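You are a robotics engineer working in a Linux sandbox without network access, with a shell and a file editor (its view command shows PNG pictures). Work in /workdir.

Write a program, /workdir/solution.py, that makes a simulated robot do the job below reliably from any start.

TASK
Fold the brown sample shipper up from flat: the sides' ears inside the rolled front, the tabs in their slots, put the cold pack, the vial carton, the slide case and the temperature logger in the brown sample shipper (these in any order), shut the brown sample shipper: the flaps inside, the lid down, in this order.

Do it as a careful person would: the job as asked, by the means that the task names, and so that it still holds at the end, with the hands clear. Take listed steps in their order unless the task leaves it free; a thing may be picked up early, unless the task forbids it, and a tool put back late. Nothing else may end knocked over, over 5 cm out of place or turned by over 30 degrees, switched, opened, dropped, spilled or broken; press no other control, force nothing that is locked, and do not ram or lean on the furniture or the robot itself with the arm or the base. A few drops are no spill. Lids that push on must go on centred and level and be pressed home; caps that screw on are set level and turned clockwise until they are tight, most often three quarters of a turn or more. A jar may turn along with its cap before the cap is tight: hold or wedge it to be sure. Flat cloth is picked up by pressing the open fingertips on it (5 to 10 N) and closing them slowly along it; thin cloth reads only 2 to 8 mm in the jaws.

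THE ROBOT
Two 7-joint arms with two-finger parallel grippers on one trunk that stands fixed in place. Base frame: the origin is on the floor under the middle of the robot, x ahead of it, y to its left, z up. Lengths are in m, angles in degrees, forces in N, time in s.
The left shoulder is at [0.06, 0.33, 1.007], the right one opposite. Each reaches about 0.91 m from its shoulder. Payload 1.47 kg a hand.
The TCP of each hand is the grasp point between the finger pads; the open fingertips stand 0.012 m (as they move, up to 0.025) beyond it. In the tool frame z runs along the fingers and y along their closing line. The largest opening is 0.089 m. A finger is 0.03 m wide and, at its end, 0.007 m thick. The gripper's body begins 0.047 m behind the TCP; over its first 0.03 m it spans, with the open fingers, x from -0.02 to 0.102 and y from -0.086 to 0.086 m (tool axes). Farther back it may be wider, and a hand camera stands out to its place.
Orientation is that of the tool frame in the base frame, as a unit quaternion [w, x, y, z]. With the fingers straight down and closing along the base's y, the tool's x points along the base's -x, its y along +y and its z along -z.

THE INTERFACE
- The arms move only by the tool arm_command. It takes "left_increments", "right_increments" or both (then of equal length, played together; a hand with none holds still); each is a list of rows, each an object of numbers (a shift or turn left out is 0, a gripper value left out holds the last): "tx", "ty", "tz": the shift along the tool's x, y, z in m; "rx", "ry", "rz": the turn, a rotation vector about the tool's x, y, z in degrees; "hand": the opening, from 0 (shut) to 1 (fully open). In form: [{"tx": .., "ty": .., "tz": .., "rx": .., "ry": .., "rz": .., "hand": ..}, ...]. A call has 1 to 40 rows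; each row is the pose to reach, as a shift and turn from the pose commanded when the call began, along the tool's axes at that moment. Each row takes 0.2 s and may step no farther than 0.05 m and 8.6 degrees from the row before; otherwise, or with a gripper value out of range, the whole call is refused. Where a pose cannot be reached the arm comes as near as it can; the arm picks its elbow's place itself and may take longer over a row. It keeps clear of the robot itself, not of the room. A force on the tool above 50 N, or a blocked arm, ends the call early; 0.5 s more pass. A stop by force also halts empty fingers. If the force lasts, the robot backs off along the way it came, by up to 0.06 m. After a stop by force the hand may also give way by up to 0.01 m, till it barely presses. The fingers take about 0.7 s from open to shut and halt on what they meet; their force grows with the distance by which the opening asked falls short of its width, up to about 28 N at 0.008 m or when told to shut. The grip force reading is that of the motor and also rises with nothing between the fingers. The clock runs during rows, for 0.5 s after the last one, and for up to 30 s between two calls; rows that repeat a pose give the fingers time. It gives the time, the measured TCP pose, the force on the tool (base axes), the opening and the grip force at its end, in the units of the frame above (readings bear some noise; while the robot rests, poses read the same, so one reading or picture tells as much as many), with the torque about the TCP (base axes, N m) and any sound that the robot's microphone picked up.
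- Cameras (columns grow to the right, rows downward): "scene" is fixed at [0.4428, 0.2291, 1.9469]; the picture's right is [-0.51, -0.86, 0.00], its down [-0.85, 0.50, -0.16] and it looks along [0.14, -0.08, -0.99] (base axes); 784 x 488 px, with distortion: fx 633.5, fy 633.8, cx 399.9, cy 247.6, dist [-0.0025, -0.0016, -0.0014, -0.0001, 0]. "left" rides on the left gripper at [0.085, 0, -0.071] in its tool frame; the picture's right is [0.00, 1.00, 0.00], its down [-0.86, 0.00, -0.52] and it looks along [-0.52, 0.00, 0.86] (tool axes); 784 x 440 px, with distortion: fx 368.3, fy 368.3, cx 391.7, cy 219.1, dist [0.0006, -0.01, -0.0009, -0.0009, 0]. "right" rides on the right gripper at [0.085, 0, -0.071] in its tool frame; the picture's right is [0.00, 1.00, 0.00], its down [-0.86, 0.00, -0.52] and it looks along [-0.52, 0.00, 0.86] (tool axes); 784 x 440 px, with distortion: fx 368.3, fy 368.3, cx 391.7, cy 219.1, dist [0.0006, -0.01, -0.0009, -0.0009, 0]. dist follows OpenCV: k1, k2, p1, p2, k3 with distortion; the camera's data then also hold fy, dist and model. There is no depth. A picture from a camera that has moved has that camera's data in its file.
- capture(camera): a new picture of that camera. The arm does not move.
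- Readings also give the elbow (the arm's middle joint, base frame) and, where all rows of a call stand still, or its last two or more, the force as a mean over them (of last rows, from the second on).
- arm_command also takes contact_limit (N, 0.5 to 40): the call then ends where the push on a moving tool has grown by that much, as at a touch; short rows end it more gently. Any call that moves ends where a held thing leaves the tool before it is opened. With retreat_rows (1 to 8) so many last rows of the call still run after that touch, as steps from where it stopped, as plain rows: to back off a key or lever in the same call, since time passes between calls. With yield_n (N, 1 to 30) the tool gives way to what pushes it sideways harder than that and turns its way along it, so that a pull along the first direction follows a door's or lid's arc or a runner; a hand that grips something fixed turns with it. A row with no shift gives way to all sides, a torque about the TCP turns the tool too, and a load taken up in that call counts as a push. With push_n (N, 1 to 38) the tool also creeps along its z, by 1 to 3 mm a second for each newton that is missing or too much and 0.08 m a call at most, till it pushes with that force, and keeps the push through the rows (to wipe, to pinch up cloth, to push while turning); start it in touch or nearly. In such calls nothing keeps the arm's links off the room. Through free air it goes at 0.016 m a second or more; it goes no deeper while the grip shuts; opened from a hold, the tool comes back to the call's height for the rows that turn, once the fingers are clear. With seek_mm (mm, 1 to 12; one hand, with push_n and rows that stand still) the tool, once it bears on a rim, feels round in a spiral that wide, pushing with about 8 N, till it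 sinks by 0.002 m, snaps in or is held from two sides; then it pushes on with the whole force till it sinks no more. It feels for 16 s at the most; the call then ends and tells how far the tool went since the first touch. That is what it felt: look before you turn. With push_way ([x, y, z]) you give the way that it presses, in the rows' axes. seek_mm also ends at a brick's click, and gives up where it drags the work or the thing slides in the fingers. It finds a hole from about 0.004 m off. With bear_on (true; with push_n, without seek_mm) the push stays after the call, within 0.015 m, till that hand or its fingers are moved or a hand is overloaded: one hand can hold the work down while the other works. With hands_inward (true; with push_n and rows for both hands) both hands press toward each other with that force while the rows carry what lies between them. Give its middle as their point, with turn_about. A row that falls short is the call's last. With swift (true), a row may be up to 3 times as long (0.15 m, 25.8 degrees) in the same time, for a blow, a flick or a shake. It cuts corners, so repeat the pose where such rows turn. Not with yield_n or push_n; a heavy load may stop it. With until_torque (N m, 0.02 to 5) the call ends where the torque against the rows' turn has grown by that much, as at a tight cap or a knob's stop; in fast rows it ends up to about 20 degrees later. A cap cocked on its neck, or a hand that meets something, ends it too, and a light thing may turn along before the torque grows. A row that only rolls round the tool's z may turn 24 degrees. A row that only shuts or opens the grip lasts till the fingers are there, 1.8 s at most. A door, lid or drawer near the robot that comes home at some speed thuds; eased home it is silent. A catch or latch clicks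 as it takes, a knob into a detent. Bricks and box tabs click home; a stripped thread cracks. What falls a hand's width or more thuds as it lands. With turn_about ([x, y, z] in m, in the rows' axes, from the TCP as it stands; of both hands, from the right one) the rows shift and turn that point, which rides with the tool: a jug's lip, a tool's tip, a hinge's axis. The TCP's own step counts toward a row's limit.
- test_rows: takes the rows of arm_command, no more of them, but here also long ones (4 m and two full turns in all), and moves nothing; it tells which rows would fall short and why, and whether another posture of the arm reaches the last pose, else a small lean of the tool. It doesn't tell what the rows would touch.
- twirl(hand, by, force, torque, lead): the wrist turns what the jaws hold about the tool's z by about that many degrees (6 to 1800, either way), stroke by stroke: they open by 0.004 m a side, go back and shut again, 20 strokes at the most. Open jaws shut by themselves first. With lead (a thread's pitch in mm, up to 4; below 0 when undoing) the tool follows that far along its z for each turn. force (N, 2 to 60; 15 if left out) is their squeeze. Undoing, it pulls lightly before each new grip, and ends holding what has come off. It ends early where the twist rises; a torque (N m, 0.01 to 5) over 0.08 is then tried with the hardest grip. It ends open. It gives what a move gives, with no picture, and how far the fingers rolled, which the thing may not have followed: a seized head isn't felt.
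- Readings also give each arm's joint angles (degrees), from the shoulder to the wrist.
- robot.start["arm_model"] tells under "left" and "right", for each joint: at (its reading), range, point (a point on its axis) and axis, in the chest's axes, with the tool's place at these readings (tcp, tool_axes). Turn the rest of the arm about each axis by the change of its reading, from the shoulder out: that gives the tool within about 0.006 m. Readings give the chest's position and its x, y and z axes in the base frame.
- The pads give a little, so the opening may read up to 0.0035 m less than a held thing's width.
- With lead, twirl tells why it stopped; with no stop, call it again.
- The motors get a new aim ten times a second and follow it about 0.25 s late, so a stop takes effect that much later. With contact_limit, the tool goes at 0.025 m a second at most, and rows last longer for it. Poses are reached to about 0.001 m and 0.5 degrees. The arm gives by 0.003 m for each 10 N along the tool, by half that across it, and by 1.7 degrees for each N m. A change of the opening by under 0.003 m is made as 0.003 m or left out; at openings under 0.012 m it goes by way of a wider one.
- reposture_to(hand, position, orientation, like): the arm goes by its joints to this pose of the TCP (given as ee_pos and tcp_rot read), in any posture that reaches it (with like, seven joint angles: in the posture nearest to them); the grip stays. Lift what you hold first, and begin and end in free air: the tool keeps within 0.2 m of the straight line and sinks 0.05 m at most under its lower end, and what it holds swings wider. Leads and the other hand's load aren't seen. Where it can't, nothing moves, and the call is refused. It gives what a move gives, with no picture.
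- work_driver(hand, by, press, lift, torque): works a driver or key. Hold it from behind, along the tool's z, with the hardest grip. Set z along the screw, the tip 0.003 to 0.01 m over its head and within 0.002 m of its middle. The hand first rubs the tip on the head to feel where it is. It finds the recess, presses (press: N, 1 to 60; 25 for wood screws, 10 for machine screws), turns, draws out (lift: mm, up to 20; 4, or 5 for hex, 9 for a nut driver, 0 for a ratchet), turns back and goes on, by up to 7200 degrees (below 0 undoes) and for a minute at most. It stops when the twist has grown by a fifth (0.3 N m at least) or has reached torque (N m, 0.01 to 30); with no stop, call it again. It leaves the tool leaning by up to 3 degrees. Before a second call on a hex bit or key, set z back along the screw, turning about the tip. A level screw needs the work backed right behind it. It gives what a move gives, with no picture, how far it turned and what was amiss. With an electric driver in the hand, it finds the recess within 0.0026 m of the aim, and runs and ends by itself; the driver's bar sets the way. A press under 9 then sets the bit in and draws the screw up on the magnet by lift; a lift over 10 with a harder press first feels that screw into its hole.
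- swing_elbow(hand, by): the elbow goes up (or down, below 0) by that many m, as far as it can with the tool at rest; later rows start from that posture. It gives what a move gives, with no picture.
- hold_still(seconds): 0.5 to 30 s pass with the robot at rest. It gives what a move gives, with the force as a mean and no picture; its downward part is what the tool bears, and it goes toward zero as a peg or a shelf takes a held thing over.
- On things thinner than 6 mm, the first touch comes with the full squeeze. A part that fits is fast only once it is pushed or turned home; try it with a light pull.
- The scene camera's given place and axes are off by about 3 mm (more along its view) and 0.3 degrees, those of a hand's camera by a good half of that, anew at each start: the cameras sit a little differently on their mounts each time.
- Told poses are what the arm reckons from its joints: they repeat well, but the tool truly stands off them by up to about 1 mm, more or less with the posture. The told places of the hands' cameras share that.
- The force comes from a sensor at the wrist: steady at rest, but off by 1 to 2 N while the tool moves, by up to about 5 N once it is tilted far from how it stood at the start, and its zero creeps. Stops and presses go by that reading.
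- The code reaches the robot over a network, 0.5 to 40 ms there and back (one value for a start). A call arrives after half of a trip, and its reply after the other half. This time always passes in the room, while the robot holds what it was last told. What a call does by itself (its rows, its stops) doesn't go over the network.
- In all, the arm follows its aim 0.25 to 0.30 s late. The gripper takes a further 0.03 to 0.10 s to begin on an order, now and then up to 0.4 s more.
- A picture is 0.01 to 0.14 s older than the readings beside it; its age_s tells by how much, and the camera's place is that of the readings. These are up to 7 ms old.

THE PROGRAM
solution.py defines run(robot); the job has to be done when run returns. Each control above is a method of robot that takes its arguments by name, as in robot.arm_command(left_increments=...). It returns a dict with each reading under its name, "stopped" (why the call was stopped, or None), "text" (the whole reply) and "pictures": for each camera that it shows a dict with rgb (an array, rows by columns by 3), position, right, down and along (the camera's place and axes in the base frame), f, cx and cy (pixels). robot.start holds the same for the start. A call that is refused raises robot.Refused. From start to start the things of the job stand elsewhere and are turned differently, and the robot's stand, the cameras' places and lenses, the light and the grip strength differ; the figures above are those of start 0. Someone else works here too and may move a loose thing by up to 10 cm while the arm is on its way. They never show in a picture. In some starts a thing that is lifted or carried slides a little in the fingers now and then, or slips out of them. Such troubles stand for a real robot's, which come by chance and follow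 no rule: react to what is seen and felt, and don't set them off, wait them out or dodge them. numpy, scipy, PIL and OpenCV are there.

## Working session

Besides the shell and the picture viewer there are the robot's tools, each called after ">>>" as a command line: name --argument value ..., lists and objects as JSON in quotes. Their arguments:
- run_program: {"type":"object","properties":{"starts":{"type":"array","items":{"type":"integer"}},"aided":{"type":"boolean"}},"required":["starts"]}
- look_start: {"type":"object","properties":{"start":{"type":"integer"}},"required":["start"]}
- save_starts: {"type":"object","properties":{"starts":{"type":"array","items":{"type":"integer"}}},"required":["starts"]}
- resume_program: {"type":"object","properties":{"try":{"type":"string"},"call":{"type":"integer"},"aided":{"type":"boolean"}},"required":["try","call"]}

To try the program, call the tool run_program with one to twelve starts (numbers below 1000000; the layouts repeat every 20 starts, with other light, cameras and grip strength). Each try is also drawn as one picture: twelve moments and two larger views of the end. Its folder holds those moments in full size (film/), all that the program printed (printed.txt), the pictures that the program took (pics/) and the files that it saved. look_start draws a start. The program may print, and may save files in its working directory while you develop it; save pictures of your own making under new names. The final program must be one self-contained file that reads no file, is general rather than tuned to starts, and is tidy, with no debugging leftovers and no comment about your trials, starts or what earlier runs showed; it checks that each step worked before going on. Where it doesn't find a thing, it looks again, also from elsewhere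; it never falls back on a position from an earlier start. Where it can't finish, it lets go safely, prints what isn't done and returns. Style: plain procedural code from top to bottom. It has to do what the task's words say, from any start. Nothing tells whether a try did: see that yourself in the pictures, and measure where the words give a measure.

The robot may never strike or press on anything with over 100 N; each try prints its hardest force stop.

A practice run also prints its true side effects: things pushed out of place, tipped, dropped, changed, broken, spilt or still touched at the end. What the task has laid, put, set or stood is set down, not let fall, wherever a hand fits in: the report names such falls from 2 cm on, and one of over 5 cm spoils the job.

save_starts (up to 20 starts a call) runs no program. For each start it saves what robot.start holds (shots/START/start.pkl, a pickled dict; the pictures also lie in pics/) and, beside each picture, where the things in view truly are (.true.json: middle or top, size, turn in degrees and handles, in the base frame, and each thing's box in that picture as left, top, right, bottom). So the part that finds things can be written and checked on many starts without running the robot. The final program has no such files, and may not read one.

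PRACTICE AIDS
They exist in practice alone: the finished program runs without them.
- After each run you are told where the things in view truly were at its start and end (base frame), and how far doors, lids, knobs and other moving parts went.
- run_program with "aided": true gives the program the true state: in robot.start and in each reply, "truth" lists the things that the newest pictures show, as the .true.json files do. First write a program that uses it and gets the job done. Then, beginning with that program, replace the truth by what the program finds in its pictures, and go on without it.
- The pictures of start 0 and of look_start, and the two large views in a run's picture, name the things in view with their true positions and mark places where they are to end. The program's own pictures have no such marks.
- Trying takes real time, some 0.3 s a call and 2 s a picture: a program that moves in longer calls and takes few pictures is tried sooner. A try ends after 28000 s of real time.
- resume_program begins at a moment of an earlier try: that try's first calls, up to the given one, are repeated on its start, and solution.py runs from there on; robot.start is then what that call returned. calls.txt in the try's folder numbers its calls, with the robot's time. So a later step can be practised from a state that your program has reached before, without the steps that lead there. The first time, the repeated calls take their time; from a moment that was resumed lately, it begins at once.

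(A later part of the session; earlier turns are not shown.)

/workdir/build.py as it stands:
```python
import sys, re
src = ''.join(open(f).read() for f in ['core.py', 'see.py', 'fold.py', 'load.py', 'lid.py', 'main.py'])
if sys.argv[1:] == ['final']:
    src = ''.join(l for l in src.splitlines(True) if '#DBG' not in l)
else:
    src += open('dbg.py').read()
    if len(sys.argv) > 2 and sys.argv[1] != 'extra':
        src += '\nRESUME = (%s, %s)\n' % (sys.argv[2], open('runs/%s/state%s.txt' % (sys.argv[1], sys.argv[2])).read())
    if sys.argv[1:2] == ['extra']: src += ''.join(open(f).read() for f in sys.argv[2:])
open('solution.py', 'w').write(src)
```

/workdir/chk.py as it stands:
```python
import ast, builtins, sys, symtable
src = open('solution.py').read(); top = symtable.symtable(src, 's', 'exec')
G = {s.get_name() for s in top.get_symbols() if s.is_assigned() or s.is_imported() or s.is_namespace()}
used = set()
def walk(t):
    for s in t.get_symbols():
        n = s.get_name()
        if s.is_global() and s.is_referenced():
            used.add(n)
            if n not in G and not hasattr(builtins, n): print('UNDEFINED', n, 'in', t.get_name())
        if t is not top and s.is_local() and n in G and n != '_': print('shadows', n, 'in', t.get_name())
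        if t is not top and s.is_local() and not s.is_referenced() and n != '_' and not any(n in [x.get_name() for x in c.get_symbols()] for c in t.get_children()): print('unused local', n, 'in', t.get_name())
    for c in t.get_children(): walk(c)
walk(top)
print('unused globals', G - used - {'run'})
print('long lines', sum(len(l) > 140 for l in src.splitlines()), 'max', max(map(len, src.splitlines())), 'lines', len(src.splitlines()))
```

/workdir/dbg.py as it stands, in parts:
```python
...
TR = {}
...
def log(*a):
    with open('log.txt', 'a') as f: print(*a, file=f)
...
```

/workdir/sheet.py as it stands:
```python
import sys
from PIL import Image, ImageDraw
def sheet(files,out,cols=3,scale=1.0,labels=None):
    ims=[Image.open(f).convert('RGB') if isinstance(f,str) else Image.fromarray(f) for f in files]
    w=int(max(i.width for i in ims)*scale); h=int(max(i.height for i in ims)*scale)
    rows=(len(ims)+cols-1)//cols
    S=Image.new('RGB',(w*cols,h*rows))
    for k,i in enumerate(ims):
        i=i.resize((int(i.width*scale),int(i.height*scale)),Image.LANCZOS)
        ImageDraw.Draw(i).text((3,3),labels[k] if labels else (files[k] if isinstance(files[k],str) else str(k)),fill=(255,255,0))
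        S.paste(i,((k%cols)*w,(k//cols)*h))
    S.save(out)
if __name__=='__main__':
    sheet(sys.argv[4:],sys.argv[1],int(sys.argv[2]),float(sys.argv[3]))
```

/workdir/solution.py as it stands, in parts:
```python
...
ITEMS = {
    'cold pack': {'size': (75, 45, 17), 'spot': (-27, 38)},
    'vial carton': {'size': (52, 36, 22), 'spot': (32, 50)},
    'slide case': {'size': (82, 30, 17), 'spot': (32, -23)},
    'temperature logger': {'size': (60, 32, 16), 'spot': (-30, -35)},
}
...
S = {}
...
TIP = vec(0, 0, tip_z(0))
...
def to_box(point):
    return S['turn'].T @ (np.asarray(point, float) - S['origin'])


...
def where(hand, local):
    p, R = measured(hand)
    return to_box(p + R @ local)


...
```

View /workdir/runs/071_start433/film.png

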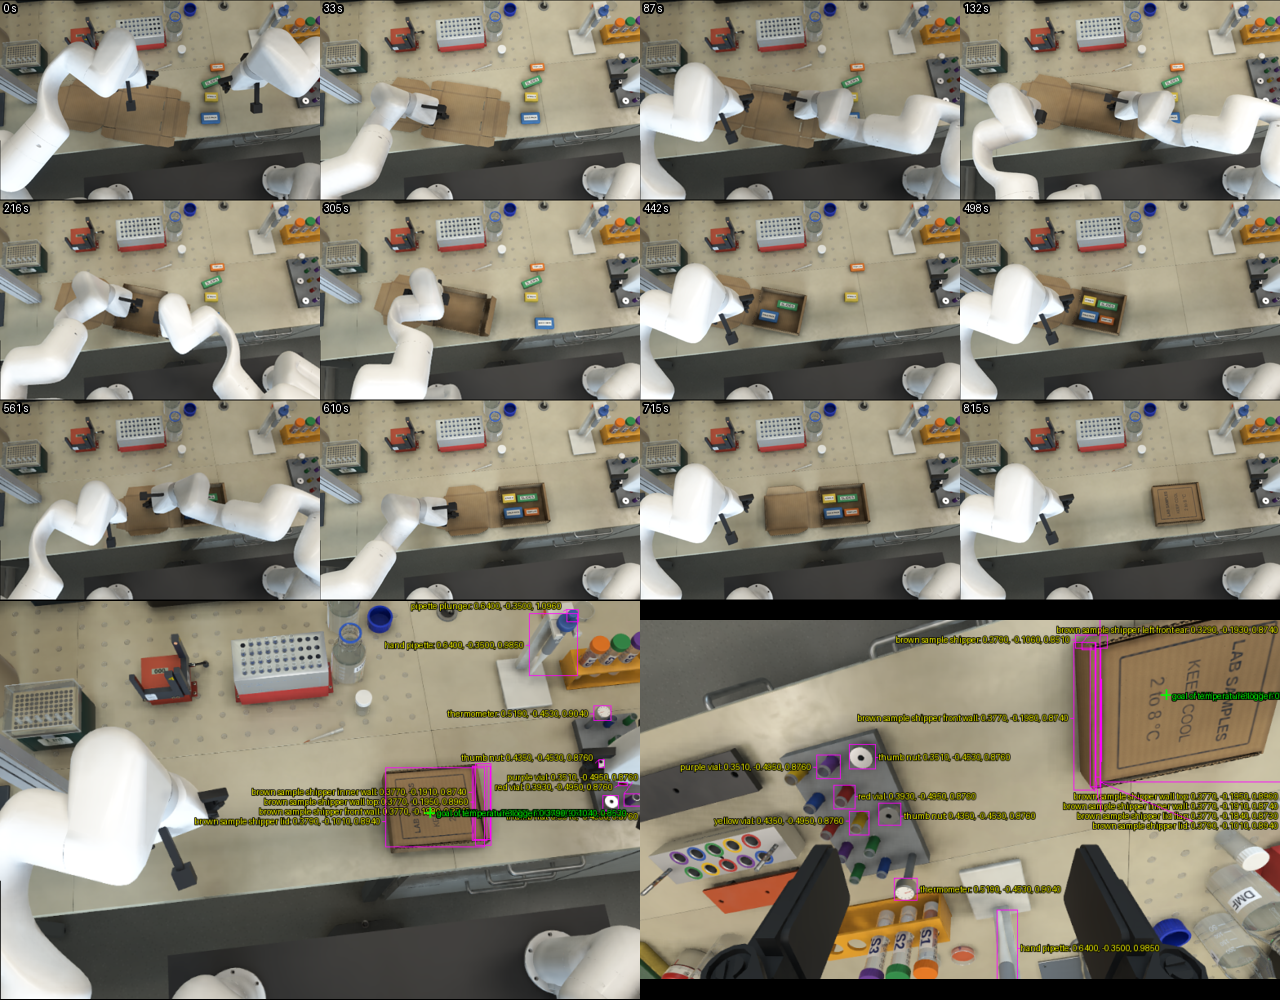

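```bash
cd /workdir && cat > x6.py <<'E'

_note = note
def note(r):
    _note(r)
    if 'turn' not in S: return
    old = S.setdefault('itemshown', {})
    for name in ITEMS:
        t = TR.get(name)
        if t:
            c = np.r_[np.array(t['centre']) * 1000, t['yaw'], t['tilt']]
            if name not in old or np.abs(c - old[name]).max() > 1.5:
                old[name] = c
                log('   ITEM', name, to_box(c[:3]), c[3:], 'right tip', where('right', TIP), 'call', S['robot'].calls, 't', S['reading']['t'])
_mark = mark
def mark(number, what):
    _mark(number, what)
    if number == 4: raise SystemExit
E
python3 build.py extra x6.py && python3 chk.py
```

```text
shadows a in sind
shadows a in cosd
shadows a in vec
shadows a in unit
shadows a in between
unused local hand in rows_needed
shadows a in rows_needed
unused local .0 in genexpr
unused local leg in move
unused local .0 in genexpr
unused local .0 in genexpr
unused local .0 in genexpr
unused local .0 in genexpr
shadows name in blank_panels
shadows name in solids
unused local hinge in solids
unused local out in solids
shadows a in solids
unused local .0 in genexpr
unused local .0 in genexpr
unused local .0 in genexpr
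unused local .0 in genexpr
unused local ray in covered
unused local margin in covered
unused local .0 in genexpr
unused local thing in fit
shadows name in fit
unused local .0 in genexpr
shadows name in free_pose
unused local errors in free_pose
shadows seen in errors
unused local .0 in genexpr
unused local .0 in genexpr
unused local middle in find_shipper
shadows a in lift_edge
shadows a in crease
shadows a in arc
shadows name in bend_ear
shadows a in bend_ear
shadows a in arc
shadows name in bent
shadows name in raise_panel
unused local .0 in genexpr
shadows a in genexpr
shadows a in chain
shadows a in roll_front
unused local R in seat_tabs
unused local .0 in genexpr
shadows a in genexpr
shadows name in lock_front
unused local points in clearance
shadows name in clearance
shadows name in find_items
shadows name in survey
shadows name in close_look
unused local .0 in genexpr
shadows name in grip_point
unused local .0 in genexpr
shadows name in finger_room
shadows name in free_table
unused local name in free_table
shadows name in plan_grip
unused local .0 in genexpr
unused local .0 in genexpr
shadows name in choose_grip
shadows name in pick_up
unused local .0 in genexpr
shadows name in check_grip
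shadows name in lower_item
shadows name in carry
shadows name in load_items
shadows name in lambda
shadows a in lid_axes
shadows a in lid_pose
shadows a in straddle_pose
shadows a in far_wing_pose
unused local .0 in genexpr
shadows a in get_under_lid
unused local p in get_behind_lid
unused local R in get_behind_lid
shadows a in swing_lid
shadows a in tuck_wings
shadows a in both
shadows a in press_lid
shadows name in shut_lid
unused local before in succeeds
shadows name in succeeds
unused local .0 in genexpr
shadows a in log
unused local ways in heard
unused local known in heard
unused local .0 in genexpr
shadows a in st
unused local .0 in genexpr
unused local .0 in genexpr
shadows name in seen_item
unused local __init__ in Counted
unused local __getattr__ in Counted
shadows name in __getattr__
shadows name in surveyed
shadows name in note
unused globals {'time'}
long lines 16 max 300 lines 1511
```

>>> run_program --starts '[429]' --aided true

```text
start 429: the program ran to its end; ended at 297 s after 194 calls; force stops 0; side effects: none; picture: runs/072_start429/film.png
truly, at the start (base frame, m): brown sample shipper middle [0.517, 0.077, 0.851], turned -4.0 degrees; cold pack middle [0.42, -0.233, 0.858], turned -79.0 degrees; brown sample shipper inside top [0.517, 0.079, 0.853], turned -4.0 degrees; vial carton middle [0.508, -0.18, 0.861], turned -87.0 degrees; slide case middle [0.57, -0.206, 0.858], turned -102.0 degrees; temperature logger middle [0.661, -0.187, 0.858], turned -73.0 degrees; brown sample shipper left side middle [0.418, 0.084, 0.851], turned to 0.0 degrees (shut 90.0, open 0.0); brown sample shipper left front ear middle [0.41, -0.033, 0.851], turned to -0.0 degrees (shut 90.0, open 0.0); brown sample shipper left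 back ear middle [0.426, 0.197, 0.851], turned to 0.0 degrees (shut 90.0, open 0.0); brown sample shipper front wall middle [0.509, -0.037, 0.851], turned to -0.0 degrees (shut 90.0, open 0.0); brown sample shipper wall top middle [0.507, -0.063, 0.851], turned to 0.0 degrees (shut 90.0, open 0.0); brown sample shipper back wall middle [0.524, 0.191, 0.851], turned to -0.0 degrees (shut 90.0, open 0.0); brown sample shipper inner wall middle [0.505, -0.088, 0.851], turned to 0.0 degrees (shut 90.0, open 0.0); brown sample shipper right side middle [0.616, 0.07, 0.851], turned to 0.0 degrees (shut 90.0, open 0.0); brown sample shipper left lid wing middle [0.443, 0.309, 0.851], turned to 0.0 degrees (shut 90.0, open 0.0); brown sample shipper right front ear middle [0.608, -0.046, 0.851], turned to -0.0 degrees (shut 90.0, open 0.0)
truly, at the end (base frame, m): brown sample shipper middle [0.519, 0.075, 0.851], turned -7.0 degrees; cold pack middle [0.42, -0.233, 0.858], turned -79.0 degrees; brown sample shipper inside top [0.519, 0.077, 0.853], turned -7.0 degrees; vial carton middle [0.508, -0.18, 0.861], turned -87.0 degrees; slide case middle [0.57, -0.206, 0.858], turned -102.0 degrees; temperature logger middle [0.661, -0.187, 0.858], turned -73.0 degrees; brown sample shipper left lid wing middle [0.46, 0.311, 0.852], turned to 0.0 degrees (shut 90.0, open 0.0); brown sample shipper left back ear middle [0.472, 0.169, 0.881], turned to 91.2 degrees (shut 90.0, open 0.0); brown sample shipper lid middle [0.548, 0.296, 0.852], turned to -0.1 degrees (shut 90.0, open 0.0); thumb nut middle [0.451, -0.553, 0.876], turned -90.0 degrees; brown sample shipper lid flap middle [0.561, 0.4, 0.851], turned to 0.0 degrees (shut 90.0, open 0.0); brown sample shipper left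 side middle [0.436, 0.086, 0.873], turned to 72.4 degrees (shut 90.0, open 0.0); brown sample shipper back wall middle [0.534, 0.188, 0.852], turned to 0.1 degrees (shut 90.0, open 0.0); purple vial middle [0.451, -0.595, 0.876], turned -90.0 degrees; thumb nut middle [0.535, -0.553, 0.876], turned -90.0 degrees; brown sample shipper right back ear middle [0.589, 0.154, 0.881], turned to 90.8 degrees (shut 90.0, open 0.0)
truly, parts that move: brown sample shipper left side turns from 90 (shut) to 0 (open) degrees: 0 at the start, 0 to 137.4 on the way, 72.4 at the end; brown sample shipper left front ear turns from 90 (shut) to 0 (open) degrees: -0 at the start, -6.2 to 162.9 on the way, 92.9 at the end; brown sample shipper left back ear turns from 90 (shut) to 0 (open) degrees: 0 at the start, -6.2 to 161.8 on the way, 91.2 at the end; brown sample shipper front wall turns from 90 (shut) to 0 (open) degrees: -0 at the start, -0.1 to 84.8 on the way, 45.4 at the end; brown sample shipper wall top turns from 90 (shut) to 0 (open) degrees: 0 at the start, 0 to 14.7 on the way, 1.5 at the end; brown sample shipper back wall turns from 90 (shut) to 0 (open) degrees: -0 at the start, -0 to 0.3 on the way, 0.1 at the end; brown sample shipper inner wall turns from 90 (shut) to 0 (open) degrees: 0 at the start, 0 to 125.4 on the way, 66.8 at the end; brown sample shipper right side turns from 90 (shut) to 0 (open) degrees: 0 at the start, 0 to 135.5 on the way, 71.9 at the end
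```

```bash
cd /workdir && grep -n -E "=====|ITEM|landed|TROUBLE" runs/072_start429/log.txt | head -40; awk '/===== 3/{f=1} f' runs/072_start429/log.txt | cut -c1-130 | head -70; wc -l runs/072_start429/calls.txt; diff <(cut -d' ' -f1,4 runs/072_start429/calls.txt) <(cut -d' ' -f1,4 runs/071_start429/calls.txt) | head
```

```text
1:===== 0 find the blank 0.0 call 0
5:   ITEM cold pack [ -85.7 -313.9    8. ] [-79.   0.] right tip [ -56.  -253.6  214.3] call 6 t 11.5
6:   ITEM vial carton [  -0.6 -256.4   11. ] [-87.   0.] right tip [ -56.  -253.6  214.3] call 6 t 11.5
7:   ITEM slide case [  62.7 -279.1    8. ] [-102.    0.] right tip [ -56.  -253.6  214.3] call 6 t 11.5
8:   ITEM temperature logger [ 152.6 -255.4    8. ] [-73.   0.] right tip [ -56.  -253.6  214.3] call 6 t 11.5
12:===== 1 raise the far side 29.6 call 18
31:===== 2 raise the near side and bend the back ears in 85.8 call 62
55:===== 3 bend the front ears in and crease the front 176.3 call 118
98:===== 4 bring the front within reach 297.0 call 194
===== 3 bend the front ears in and crease the front 176.3 call 118
search cold pack [ 418.3 -232.1   96. ] 0.79
search vial carton [ 506.8 -179.6   90. ] 0.97
search slide case [ 569.8 -205.1   78. ] 0.88
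search temperature logger [ 661.3 -182.6  108. ] 0.74
200.8 hold L(-1 -2 26) R(0 -0 0) 
   look [519.2  76.5  -6.8] err [0.2 0.5 0.2] n 86 [189, 0, 54] stray [0, 0, 0] call 127
206.0 ear L(-1 -2 26) R(-0 -0 0) RS=73 RFe=161
211.3 ear rest L(-1 -2 25) R(0 -0 -0) RFe=91
217.2 ear L(-1 -1 26) R(0 -1 1) LS=73 LFe=163
222.6 ear rest L(-1 -1 25) R(0 0 0) LFe=93
229.8 push 42.7 -4.0 46.5 -0.1 -0.2 L(-3 4 26) R(-1 -8 8) 
230.9 push 37.7 -2.3 46.4 -0.0 -0.2 L(-5 9 27) R(-2 -15 7) 
231.9 push 35.7 -1.0 46.5 -0.1 -0.2 L(-7 14 29) R(-2 -18 6) 
232.7 push 35.2 0.1 46.4 -0.0 -0.2 L(-7 14 29) R(-1 -18 5) 
233.7 lift 2.0 L(-6 14 28) R(2 -15 0) 
234.7 lift 8.1 L(-6 14 28) R(-1 -17 1) WT=4 IW=4
235.7 lift 15.2 L(-5 14 28) R(-2 -17 3) WT=9 IW=9
236.7 lift 21.7 L(-5 14 28) R(-3 -18 5) WT=13 IW=14
237.6 lift 28.8 L(-5 14 28) R(-4 -16 8) WT=15 IW=22
238.6 lift 33.6 L(-5 14 28) R(0 -6 3) WT=13 IW=43
241.2 free L(-2 4 26) R(0 -0 0) WT=1 IW=18
242.6 preload 3 L(-2 5 27) R(0 -1 0) 
243.3 preload 4.5 L(-2 4 26) R(1 -2 0) 
244.1 preload 6 L(-2 4 26) R(-1 -5 1) 
245.5 45 [0.1209, -0.3002, 1.2969] L(-2 4 26) R(-1 -4 1) FW=5 WT=8 IW=32
248.1 max [-24.7  26.3] L(-2 5 27) R(0 -3 2) WT=12 IW=124
251.2 rest L(-2 4 26) R(0 -0 0) FW=1 WT=1 IW=66
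258.9 push 51.3 -2.0 51.8 -0.1 -0.3 L(-3 8 27) R(1 -4 5) WT=3 IW=86
260.1 push 46.3 -1.4 50.8 -0.4 -0.3 L(-4 10 27) R(-2 -10 7) IW=88
261.1 push 42.1 0.1 50.7 -0.4 -0.3 L(-4 15 28) R(-3 -17 8) 
262.1 push 41.1 1.9 50.7 -0.3 -0.3 L(-4 15 27) R(-2 -17 4) 
263.1 lift 3.5 L(-4 15 27) R(0 -15 1) FW=5
264.0 lift 11.1 L(-3 15 27) R(-1 -17 2) FW=13
265.0 lift 20.1 L(-3 15 27) R(-2 -17 5) FW=24 IW=83
266.0 lift 28.2 L(-3 14 26) R(-3 -15 7) FW=34 IW=76
270.8 free L(-0 5 25) R(0 -0 0) FW=15 WT=1 IW=67
273.7 preload 3 L(-0 6 25) R(-0 -7 2) IW=76
274.5 preload 4.5 L(0 6 25) R(-1 -10 3) 
275.9 45 [0.142, -0.286, 1.2902] L(-0 6 25) R(-0 -2 -1) FW=49 IW=67
278.5 max [ 8.4 44.6] L(0 5 25) R(1 -2 1) FW=85
283.2 rest L(0 5 25) R(0 0 0) FW=46
   look [519.3  75.9  -7.4] err [ 0.3  0.9 -0.4] n 114 [168, 204, 1] stray [0, 0, 0] call 194
===== 4 bring the front within reach 297.0 call 194
194 runs/072_start429/calls.txt
68c68
< 68 capture
---
> 68 arm_command
71c71
< 71 arm_command
---
> 71 capture
125c125
< 125 capture
```

```bash
cd /workdir && cat > solution.py <<'E'
def run(robot):
    for camera in ('scene', 'right', 'left'):
        r = robot.capture(camera=camera)
        t = r.get('truth') or []
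        for th in (t['things'] if isinstance(t, dict) else t):
            if th['name'] == 'vial carton': print(camera, r['t'], th['centre'], th['yaw'], th['tilt'])
    print(r['right_ee_pos'], r['right_tcp_rot'], r['right_ft_force'])
E
sed -n 136,196p runs/072_start429/calls.txt | cut -c1-22 | paste - - - - - -
```

```text
136 222.6 s arm_comman	137 223.9 s arm_comman	138 225.1 s arm_comman	139 226.1 s arm_comman	140 226.8 s arm_comman	141 227.6 s arm_comman
142 228.4 s arm_comman	143 229.8 s arm_comman	144 230.9 s arm_comman	145 231.9 s arm_comman	146 232.7 s arm_comman	147 233.7 s arm_comman
148 234.7 s arm_comman	149 235.7 s arm_comman	150 236.7 s arm_comman	151 237.6 s arm_comman	152 238.6 s arm_comman	153 239.4 s arm_comman
154 240.2 s arm_comman	155 241.2 s arm_comman	156 242.6 s arm_comman	157 243.3 s arm_comman	158 244.1 s arm_comman	159 245.5 s arm_comman
160 248.1 s arm_comman	161 249.6 s hold_still	162 251.2 s arm_comman	163 252.0 s arm_comman	164 253.2 s arm_comman	165 254.2 s arm_comman
166 254.9 s arm_comman	167 255.7 s arm_comman	168 258.9 s arm_comman	169 260.1 s arm_comman	170 261.1 s arm_comman	171 262.1 s arm_comman
172 263.1 s arm_comman	173 264.0 s arm_comman	174 265.0 s arm_comman	175 266.0 s arm_comman	176 268.0 s hold_still	177 269.0 s arm_comman
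178 269.8 s arm_comman	179 270.8 s arm_comman	180 273.7 s arm_comman	181 274.5 s arm_comman	182 275.9 s arm_comman	183 278.5 s arm_comman
184 282.0 s hold_still	185 283.2 s arm_comman	186 284.4 s arm_comman	187 285.6 s arm_comman	188 286.3 s arm_comman	189 293.5 s arm_comman
190 294.3 s arm_comman	191 297.0 s arm_comman	192 297.0 s capture	193 297.1 s capture	194 297.1 s capture	
```

>>> resume_program --try "071_start429" --call 141 --aided true

```text
start 429: the program crashed; ended at 226 s after 1 calls; force stops 0; side effects: shipper is still touched; picture: runs/073_start429/film.png
truly, at the start (base frame, m): brown sample shipper middle [0.517, 0.077, 0.851], turned -4.0 degrees; cold pack middle [0.42, -0.233, 0.858], turned -79.0 degrees; brown sample shipper inside top [0.517, 0.079, 0.853], turned -4.0 degrees; vial carton middle [0.508, -0.18, 0.861], turned -87.0 degrees; slide case middle [0.57, -0.206, 0.858], turned -102.0 degrees; temperature logger middle [0.661, -0.187, 0.858], turned -73.0 degrees; brown sample shipper left side middle [0.418, 0.084, 0.851], turned to 0.0 degrees (shut 90.0, open 0.0); brown sample shipper left front ear middle [0.41, -0.033, 0.851], turned to -0.0 degrees (shut 90.0, open 0.0); brown sample shipper left back ear middle [0.426, 0.197, 0.851], turned to 0.0 degrees (shut 90.0, open 0.0); brown sample shipper front wall middle [0.509, -0.037, 0.851], turned to -0.0 degrees (shut 90.0, open 0.0); brown sample shipper wall top middle [0.507, -0.063, 0.851], turned to 0.0 degrees (shut 90.0, open 0.0); brown sample shipper back wall middle [0.524, 0.191, 0.851], turned to -0.0 degrees (shut 90.0, open 0.0); brown sample shipper inner wall middle [0.505, -0.088, 0.851], turned to 0.0 degrees (shut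 90.0, open 0.0); brown sample shipper right side middle [0.616, 0.07, 0.851], turned to 0.0 degrees (shut 90.0, open 0.0); brown sample shipper left lid wing middle [0.443, 0.309, 0.851], turned to 0.0 degrees (shut 90.0, open 0.0); brown sample shipper right front ear middle [0.608, -0.046, 0.851], turned to -0.0 degrees (shut 90.0, open 0.0)
truly, at the end (base frame, m): brown sample shipper middle [0.518, 0.077, 0.851], turned -7.0 degrees; cold pack middle [0.42, -0.233, 0.858], turned -79.0 degrees; brown sample shipper inside top [0.518, 0.078, 0.853], turned -7.0 degrees; vial carton middle [0.463, -0.147, 0.861], turned -83.0 degrees; slide case middle [0.57, -0.206, 0.858], turned -102.0 degrees; temperature logger middle [0.661, -0.187, 0.858], turned -73.0 degrees; brown sample shipper inner wall middle [0.498, -0.088, 0.852], turned to -0.0 degrees (shut 90.0, open 0.0); brown sample shipper left back ear middle [0.47, 0.17, 0.88], turned to 91.8 degrees (shut 90.0, open 0.0); brown sample shipper right back ear middle [0.587, 0.156, 0.881], turned to 92.4 degrees (shut 90.0, open 0.0); brown sample shipper back wall middle [0.531, 0.19, 0.851], turned to 0.2 degrees (shut 90.0, open 0.0); brown sample shipper left side middle [0.435, 0.086, 0.873], turned to 73.0 degrees (shut 90.0, open 0.0); brown sample shipper wall top middle [0.501, -0.063, 0.852], turned to -0.0 degrees (shut 90.0, open 0.0); brown sample shipper right side middle [0.601, 0.067, 0.873], turned to 70.9 degrees (shut 90.0, open 0.0); brown sample shipper front wall middle [0.504, -0.037, 0.852], turned to 0.1 degrees (shut 90.0, open 0.0); brown sample shipper left front ear middle [0.452, -0.003, 0.881], turned to 92.4 degrees (shut 90.0, open 0.0); brown sample shipper right front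 ear middle [0.564, -0.017, 0.882], turned to 92.1 degrees (shut 90.0, open 0.0)
truly, parts that move: brown sample shipper left side turns from 90 (shut) to 0 (open) degrees: 0 at the start, 0 to 137.3 on the way, 73 at the end; brown sample shipper left front ear turns from 90 (shut) to 0 (open) degrees: -0 at the start, -6 to 162.5 on the way, 92.4 at the end; brown sample shipper left back ear turns from 90 (shut) to 0 (open) degrees: 0 at the start, -6 to 161.5 on the way, 91.8 at the end; brown sample shipper front wall turns from 90 (shut) to 0 (open) degrees: -0 at the start, -0 to 0.1 on the way, 0.1 at the end; brown sample shipper wall top turns from 90 (shut) to 0 (open) degrees: 0 at the start, 0 to 0 on the way, -0 at the end; brown sample shipper back wall turns from 90 (shut) to 0 (open) degrees: -0 at the start, -0 to 0.3 on the way, 0.2 at the end; brown sample shipper inner wall turns from 90 (shut) to 0 (open) degrees: 0 at the start, 0 to 0 on the way, -0 at the end; brown sample shipper right side turns from 90 (shut) to 0 (open) degrees: 0 at the start, 0 to 134.7 on the way, 70.9 at the end
Traceback (most recent call last):
  File "solution.py", line 6, in run
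    if th['name'] == 'vial carton': print(camera, r['t'], th['centre'], th['yaw'], th['tilt'])
                                                  ~^^^^^
KeyError: 't'
```

View /workdir/runs/073_start429/film.png

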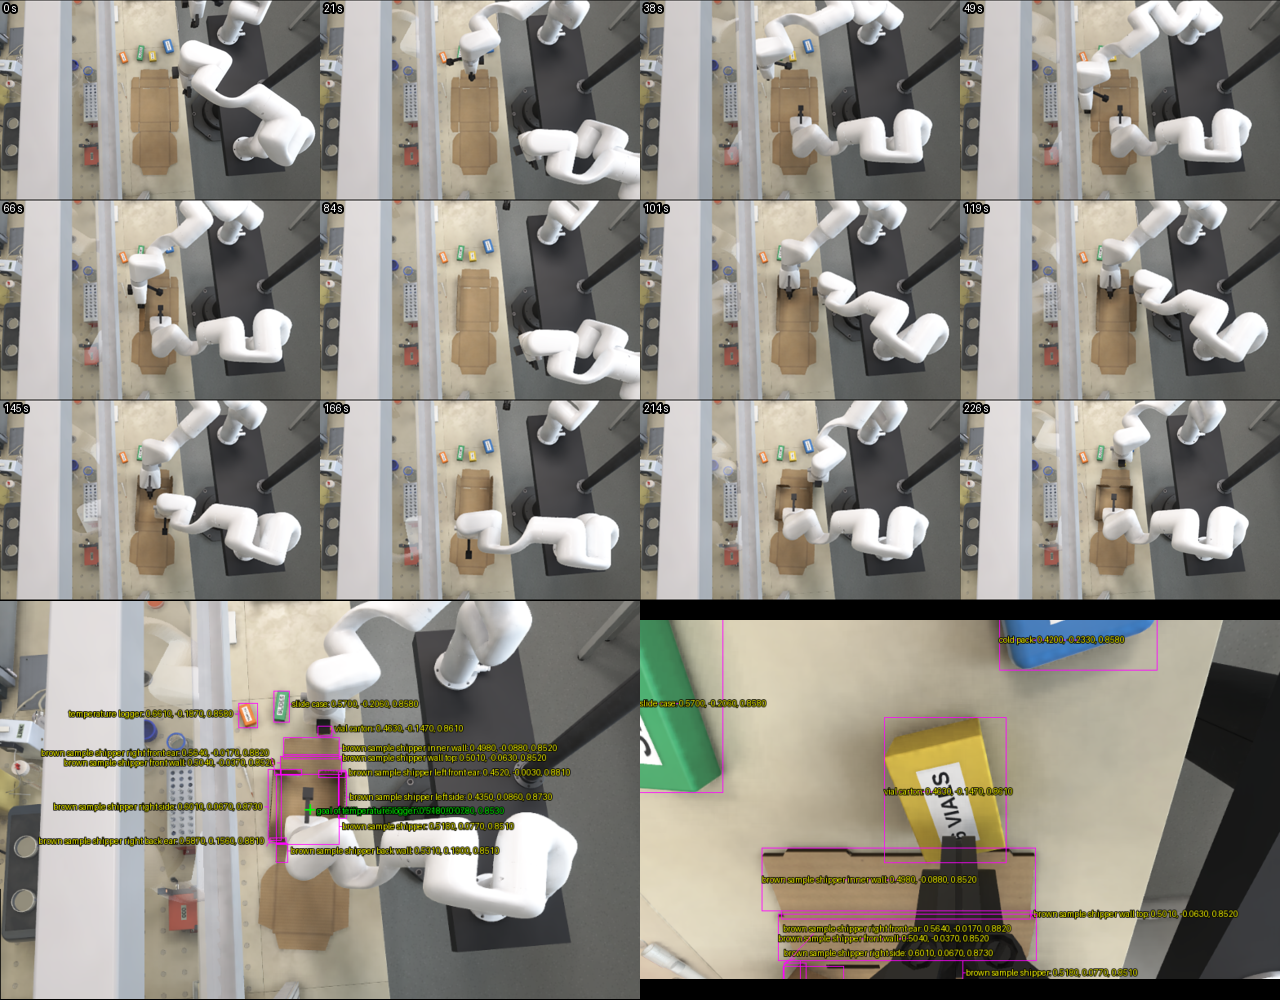

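```bash
cd /workdir && ls runs/073_start429 runs/073_start429/pics | head -30; cat > solution.py <<'E'
def run(robot):
    for camera in ('scene', 'right', 'left'):
        r = robot.capture(camera=camera)
        t = r.get('truth') or []
        for th in (t['things'] if isinstance(t, dict) else t):
            if th['name'] == 'vial carton': print(camera, th['centre'], th['yaw'], th['tilt'])
    r = robot.start
    print(r['right_ee_pos'], r['right_tcp_rot'], r['right_ft_force'])
E
```

```text
runs/073_start429:
calls.txt
film
film.png
pics
printed.txt
solution.py

runs/073_start429/pics:
172_scene.json
172_scene.png
```

>>> resume_program --try "071_start429" --call 138 --aided true

```text
start 429: the program ran to its end; ended at 223 s after 3 calls; force stops 0; side effects: shipper is still touched; picture: runs/074_start429/film.png
truly, at the start (base frame, m): brown sample shipper middle [0.517, 0.077, 0.851], turned -4.0 degrees; cold pack middle [0.42, -0.233, 0.858], turned -79.0 degrees; brown sample shipper inside top [0.517, 0.079, 0.853], turned -4.0 degrees; vial carton middle [0.508, -0.18, 0.861], turned -87.0 degrees; slide case middle [0.57, -0.206, 0.858], turned -102.0 degrees; temperature logger middle [0.661, -0.187, 0.858], turned -73.0 degrees; brown sample shipper left side middle [0.418, 0.084, 0.851], turned to 0.0 degrees (shut 90.0, open 0.0); brown sample shipper left front ear middle [0.41, -0.033, 0.851], turned to -0.0 degrees (shut 90.0, open 0.0); brown sample shipper left back ear middle [0.426, 0.197, 0.851], turned to 0.0 degrees (shut 90.0, open 0.0); brown sample shipper front wall middle [0.509, -0.037, 0.851], turned to -0.0 degrees (shut 90.0, open 0.0); brown sample shipper wall top middle [0.507, -0.063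, 0.851], turned to 0.0 degrees (shut 90.0, open 0.0); brown sample shipper back wall middle [0.524, 0.191, 0.851], turned to -0.0 degrees (shut 90.0, open 0.0); brown sample shipper inner wall middle [0.505, -0.088, 0.851], turned to 0.0 degrees (shut 90.0, open 0.0); brown sample shipper right side middle [0.616, 0.07, 0.851], turned to 0.0 degrees (shut 90.0, open 0.0); brown sample shipper left lid wing middle [0.443, 0.309, 0.851], turned to 0.0 degrees (shut 90.0, open 0.0); brown sample shipper right front ear middle [0.608, -0.046, 0.851], turned to -0.0 degrees (shut 90.0, open 0.0)
truly, at the end (base frame, m): brown sample shipper middle [0.518, 0.077, 0.851], turned -7.0 degrees; cold pack middle [0.42, -0.233, 0.858], turned -79.0 degrees; brown sample shipper inside top [0.518, 0.078, 0.853], turned -7.0 degrees; vial carton middle [0.508, -0.18, 0.861], turned -87.0 degrees; slide case middle [0.57, -0.206, 0.858], turned -102.0 degrees; temperature logger middle [0.661, -0.187, 0.858], turned -73.0 degrees; brown sample shipper right back ear middle [0.587, 0.156, 0.881], turned to 92.4 degrees (shut 90.0, open 0.0); brown sample shipper back wall middle [0.531, 0.19, 0.851], turned to 0.2 degrees (shut 90.0, open 0.0); brown sample shipper left side middle [0.435, 0.086, 0.873], turned to 73.0 degrees (shut 90.0, open 0.0); brown sample shipper right side middle [0.601, 0.067, 0.873], turned to 70.9 degrees (shut 90.0, open 0.0); brown sample shipper inner wall middle [0.498, -0.088, 0.852], turned to -0.0 degrees (shut 90.0, open 0.0); brown sample shipper wall top middle [0.501, -0.063, 0.852], turned to -0.0 degrees (shut 90.0, open 0.0); brown sample shipper left front ear middle [0.452, -0.003, 0.881], turned to 92.4 degrees (shut 90.0, open 0.0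); brown sample shipper right front ear middle [0.564, -0.017, 0.882], turned to 92.1 degrees (shut 90.0, open 0.0); brown sample shipper front wall middle [0.504, -0.037, 0.852], turned to 0.1 degrees (shut 90.0, open 0.0); brown sample shipper lid middle [0.544, 0.298, 0.852], turned to -0.2 degrees (shut 90.0, open 0.0)
truly, parts that move: brown sample shipper left side turns from 90 (shut) to 0 (open) degrees: 0 at the start, 0 to 137.3 on the way, 73 at the end; brown sample shipper left front ear turns from 90 (shut) to 0 (open) degrees: -0 at the start, -6 to 162.5 on the way, 92.4 at the end; brown sample shipper left back ear turns from 90 (shut) to 0 (open) degrees: 0 at the start, -6 to 161.5 on the way, 91.8 at the end; brown sample shipper front wall turns from 90 (shut) to 0 (open) degrees: -0 at the start, -0 to 0.1 on the way, 0.1 at the end; brown sample shipper wall top turns from 90 (shut) to 0 (open) degrees: 0 at the start, 0 to 0 on the way, -0 at the end; brown sample shipper back wall turns from 90 (shut) to 0 (open) degrees: -0 at the start, -0 to 0.3 on the way, 0.2 at the end; brown sample shipper inner wall turns from 90 (shut) to 0 (open) degrees: 0 at the start, 0 to 0 on the way, -0 at the end; brown sample shipper right side turns from 90 (shut) to 0 (open) degrees: 0 at the start, 0 to 134.7 on the way, 70.9 at the end
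scene [0.508, -0.18, 0.861] -87.0 0
right [0.508, -0.18, 0.861] -87.0 0
left [0.508, -0.18, 0.861] -87.0 0
[0.4621, -0.1277, 0.945] [0.001, -0.665, 0.747, 0.001] [0.1, 0.0, 0.2]
```

```bash
cd /workdir && cp bak/solution_070.py solution.py && grep -H "landed high" runs/0[4-7]*/log.txt | cut -c1-140 | head -30; cat x3.py; python3 sheet.py v/h439.png 3 0.62 runs/071_start439/pics/{286_scene,291_left,303_scene,308_left,317_left,322_scene}.png
```

```text
real_lower, real_begin, real_slide = lower_item, begin, slide_for_creases
DROPS = {}
def begin(robot):
    global RNG
    RNG = np.random.default_rng(int(abs(sum(robot.start['left_ee_pos']) + robot.start['pictures']['scene']['position'][0]) * 1e4))
    return real_begin(robot)
def lower_item(grip, name, way):
    if grip['to'][0][2] > 0 and grip['from'][0][1] < -120 and name not in DROPS and RNG.random() < 0.6:
        DROPS[name] = 1
        v = RNG.uniform(-120, -55)
        grip['drop'] = (vec(grip['to'][0][0], v, 0),) + grip['to'][1:]
        log('EMULATED DROP', name, round(v))
        move({grip['hand']: way[:-1] + [grip_pose(grip, 'drop', 52)]}, carrying=True)
        move({grip['hand']: shifted(grip['hand'], (0, 8, 0), grip['width'] + 5)})
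        wait(0.5); t = TR[name]; log('   fell to', to_box(np.array(t['centre']) * 1000), 'tilt', t['tilt'])
        raise Trouble('emulated')
    return real_lower(grip, name, way)
def slide_for_creases():
    for n in ITEMS: t = TR[n]; log('final', n, to_box(np.array(t['centre']) * 1000), t['tilt'], t['yaw'])
    real_slide()
```

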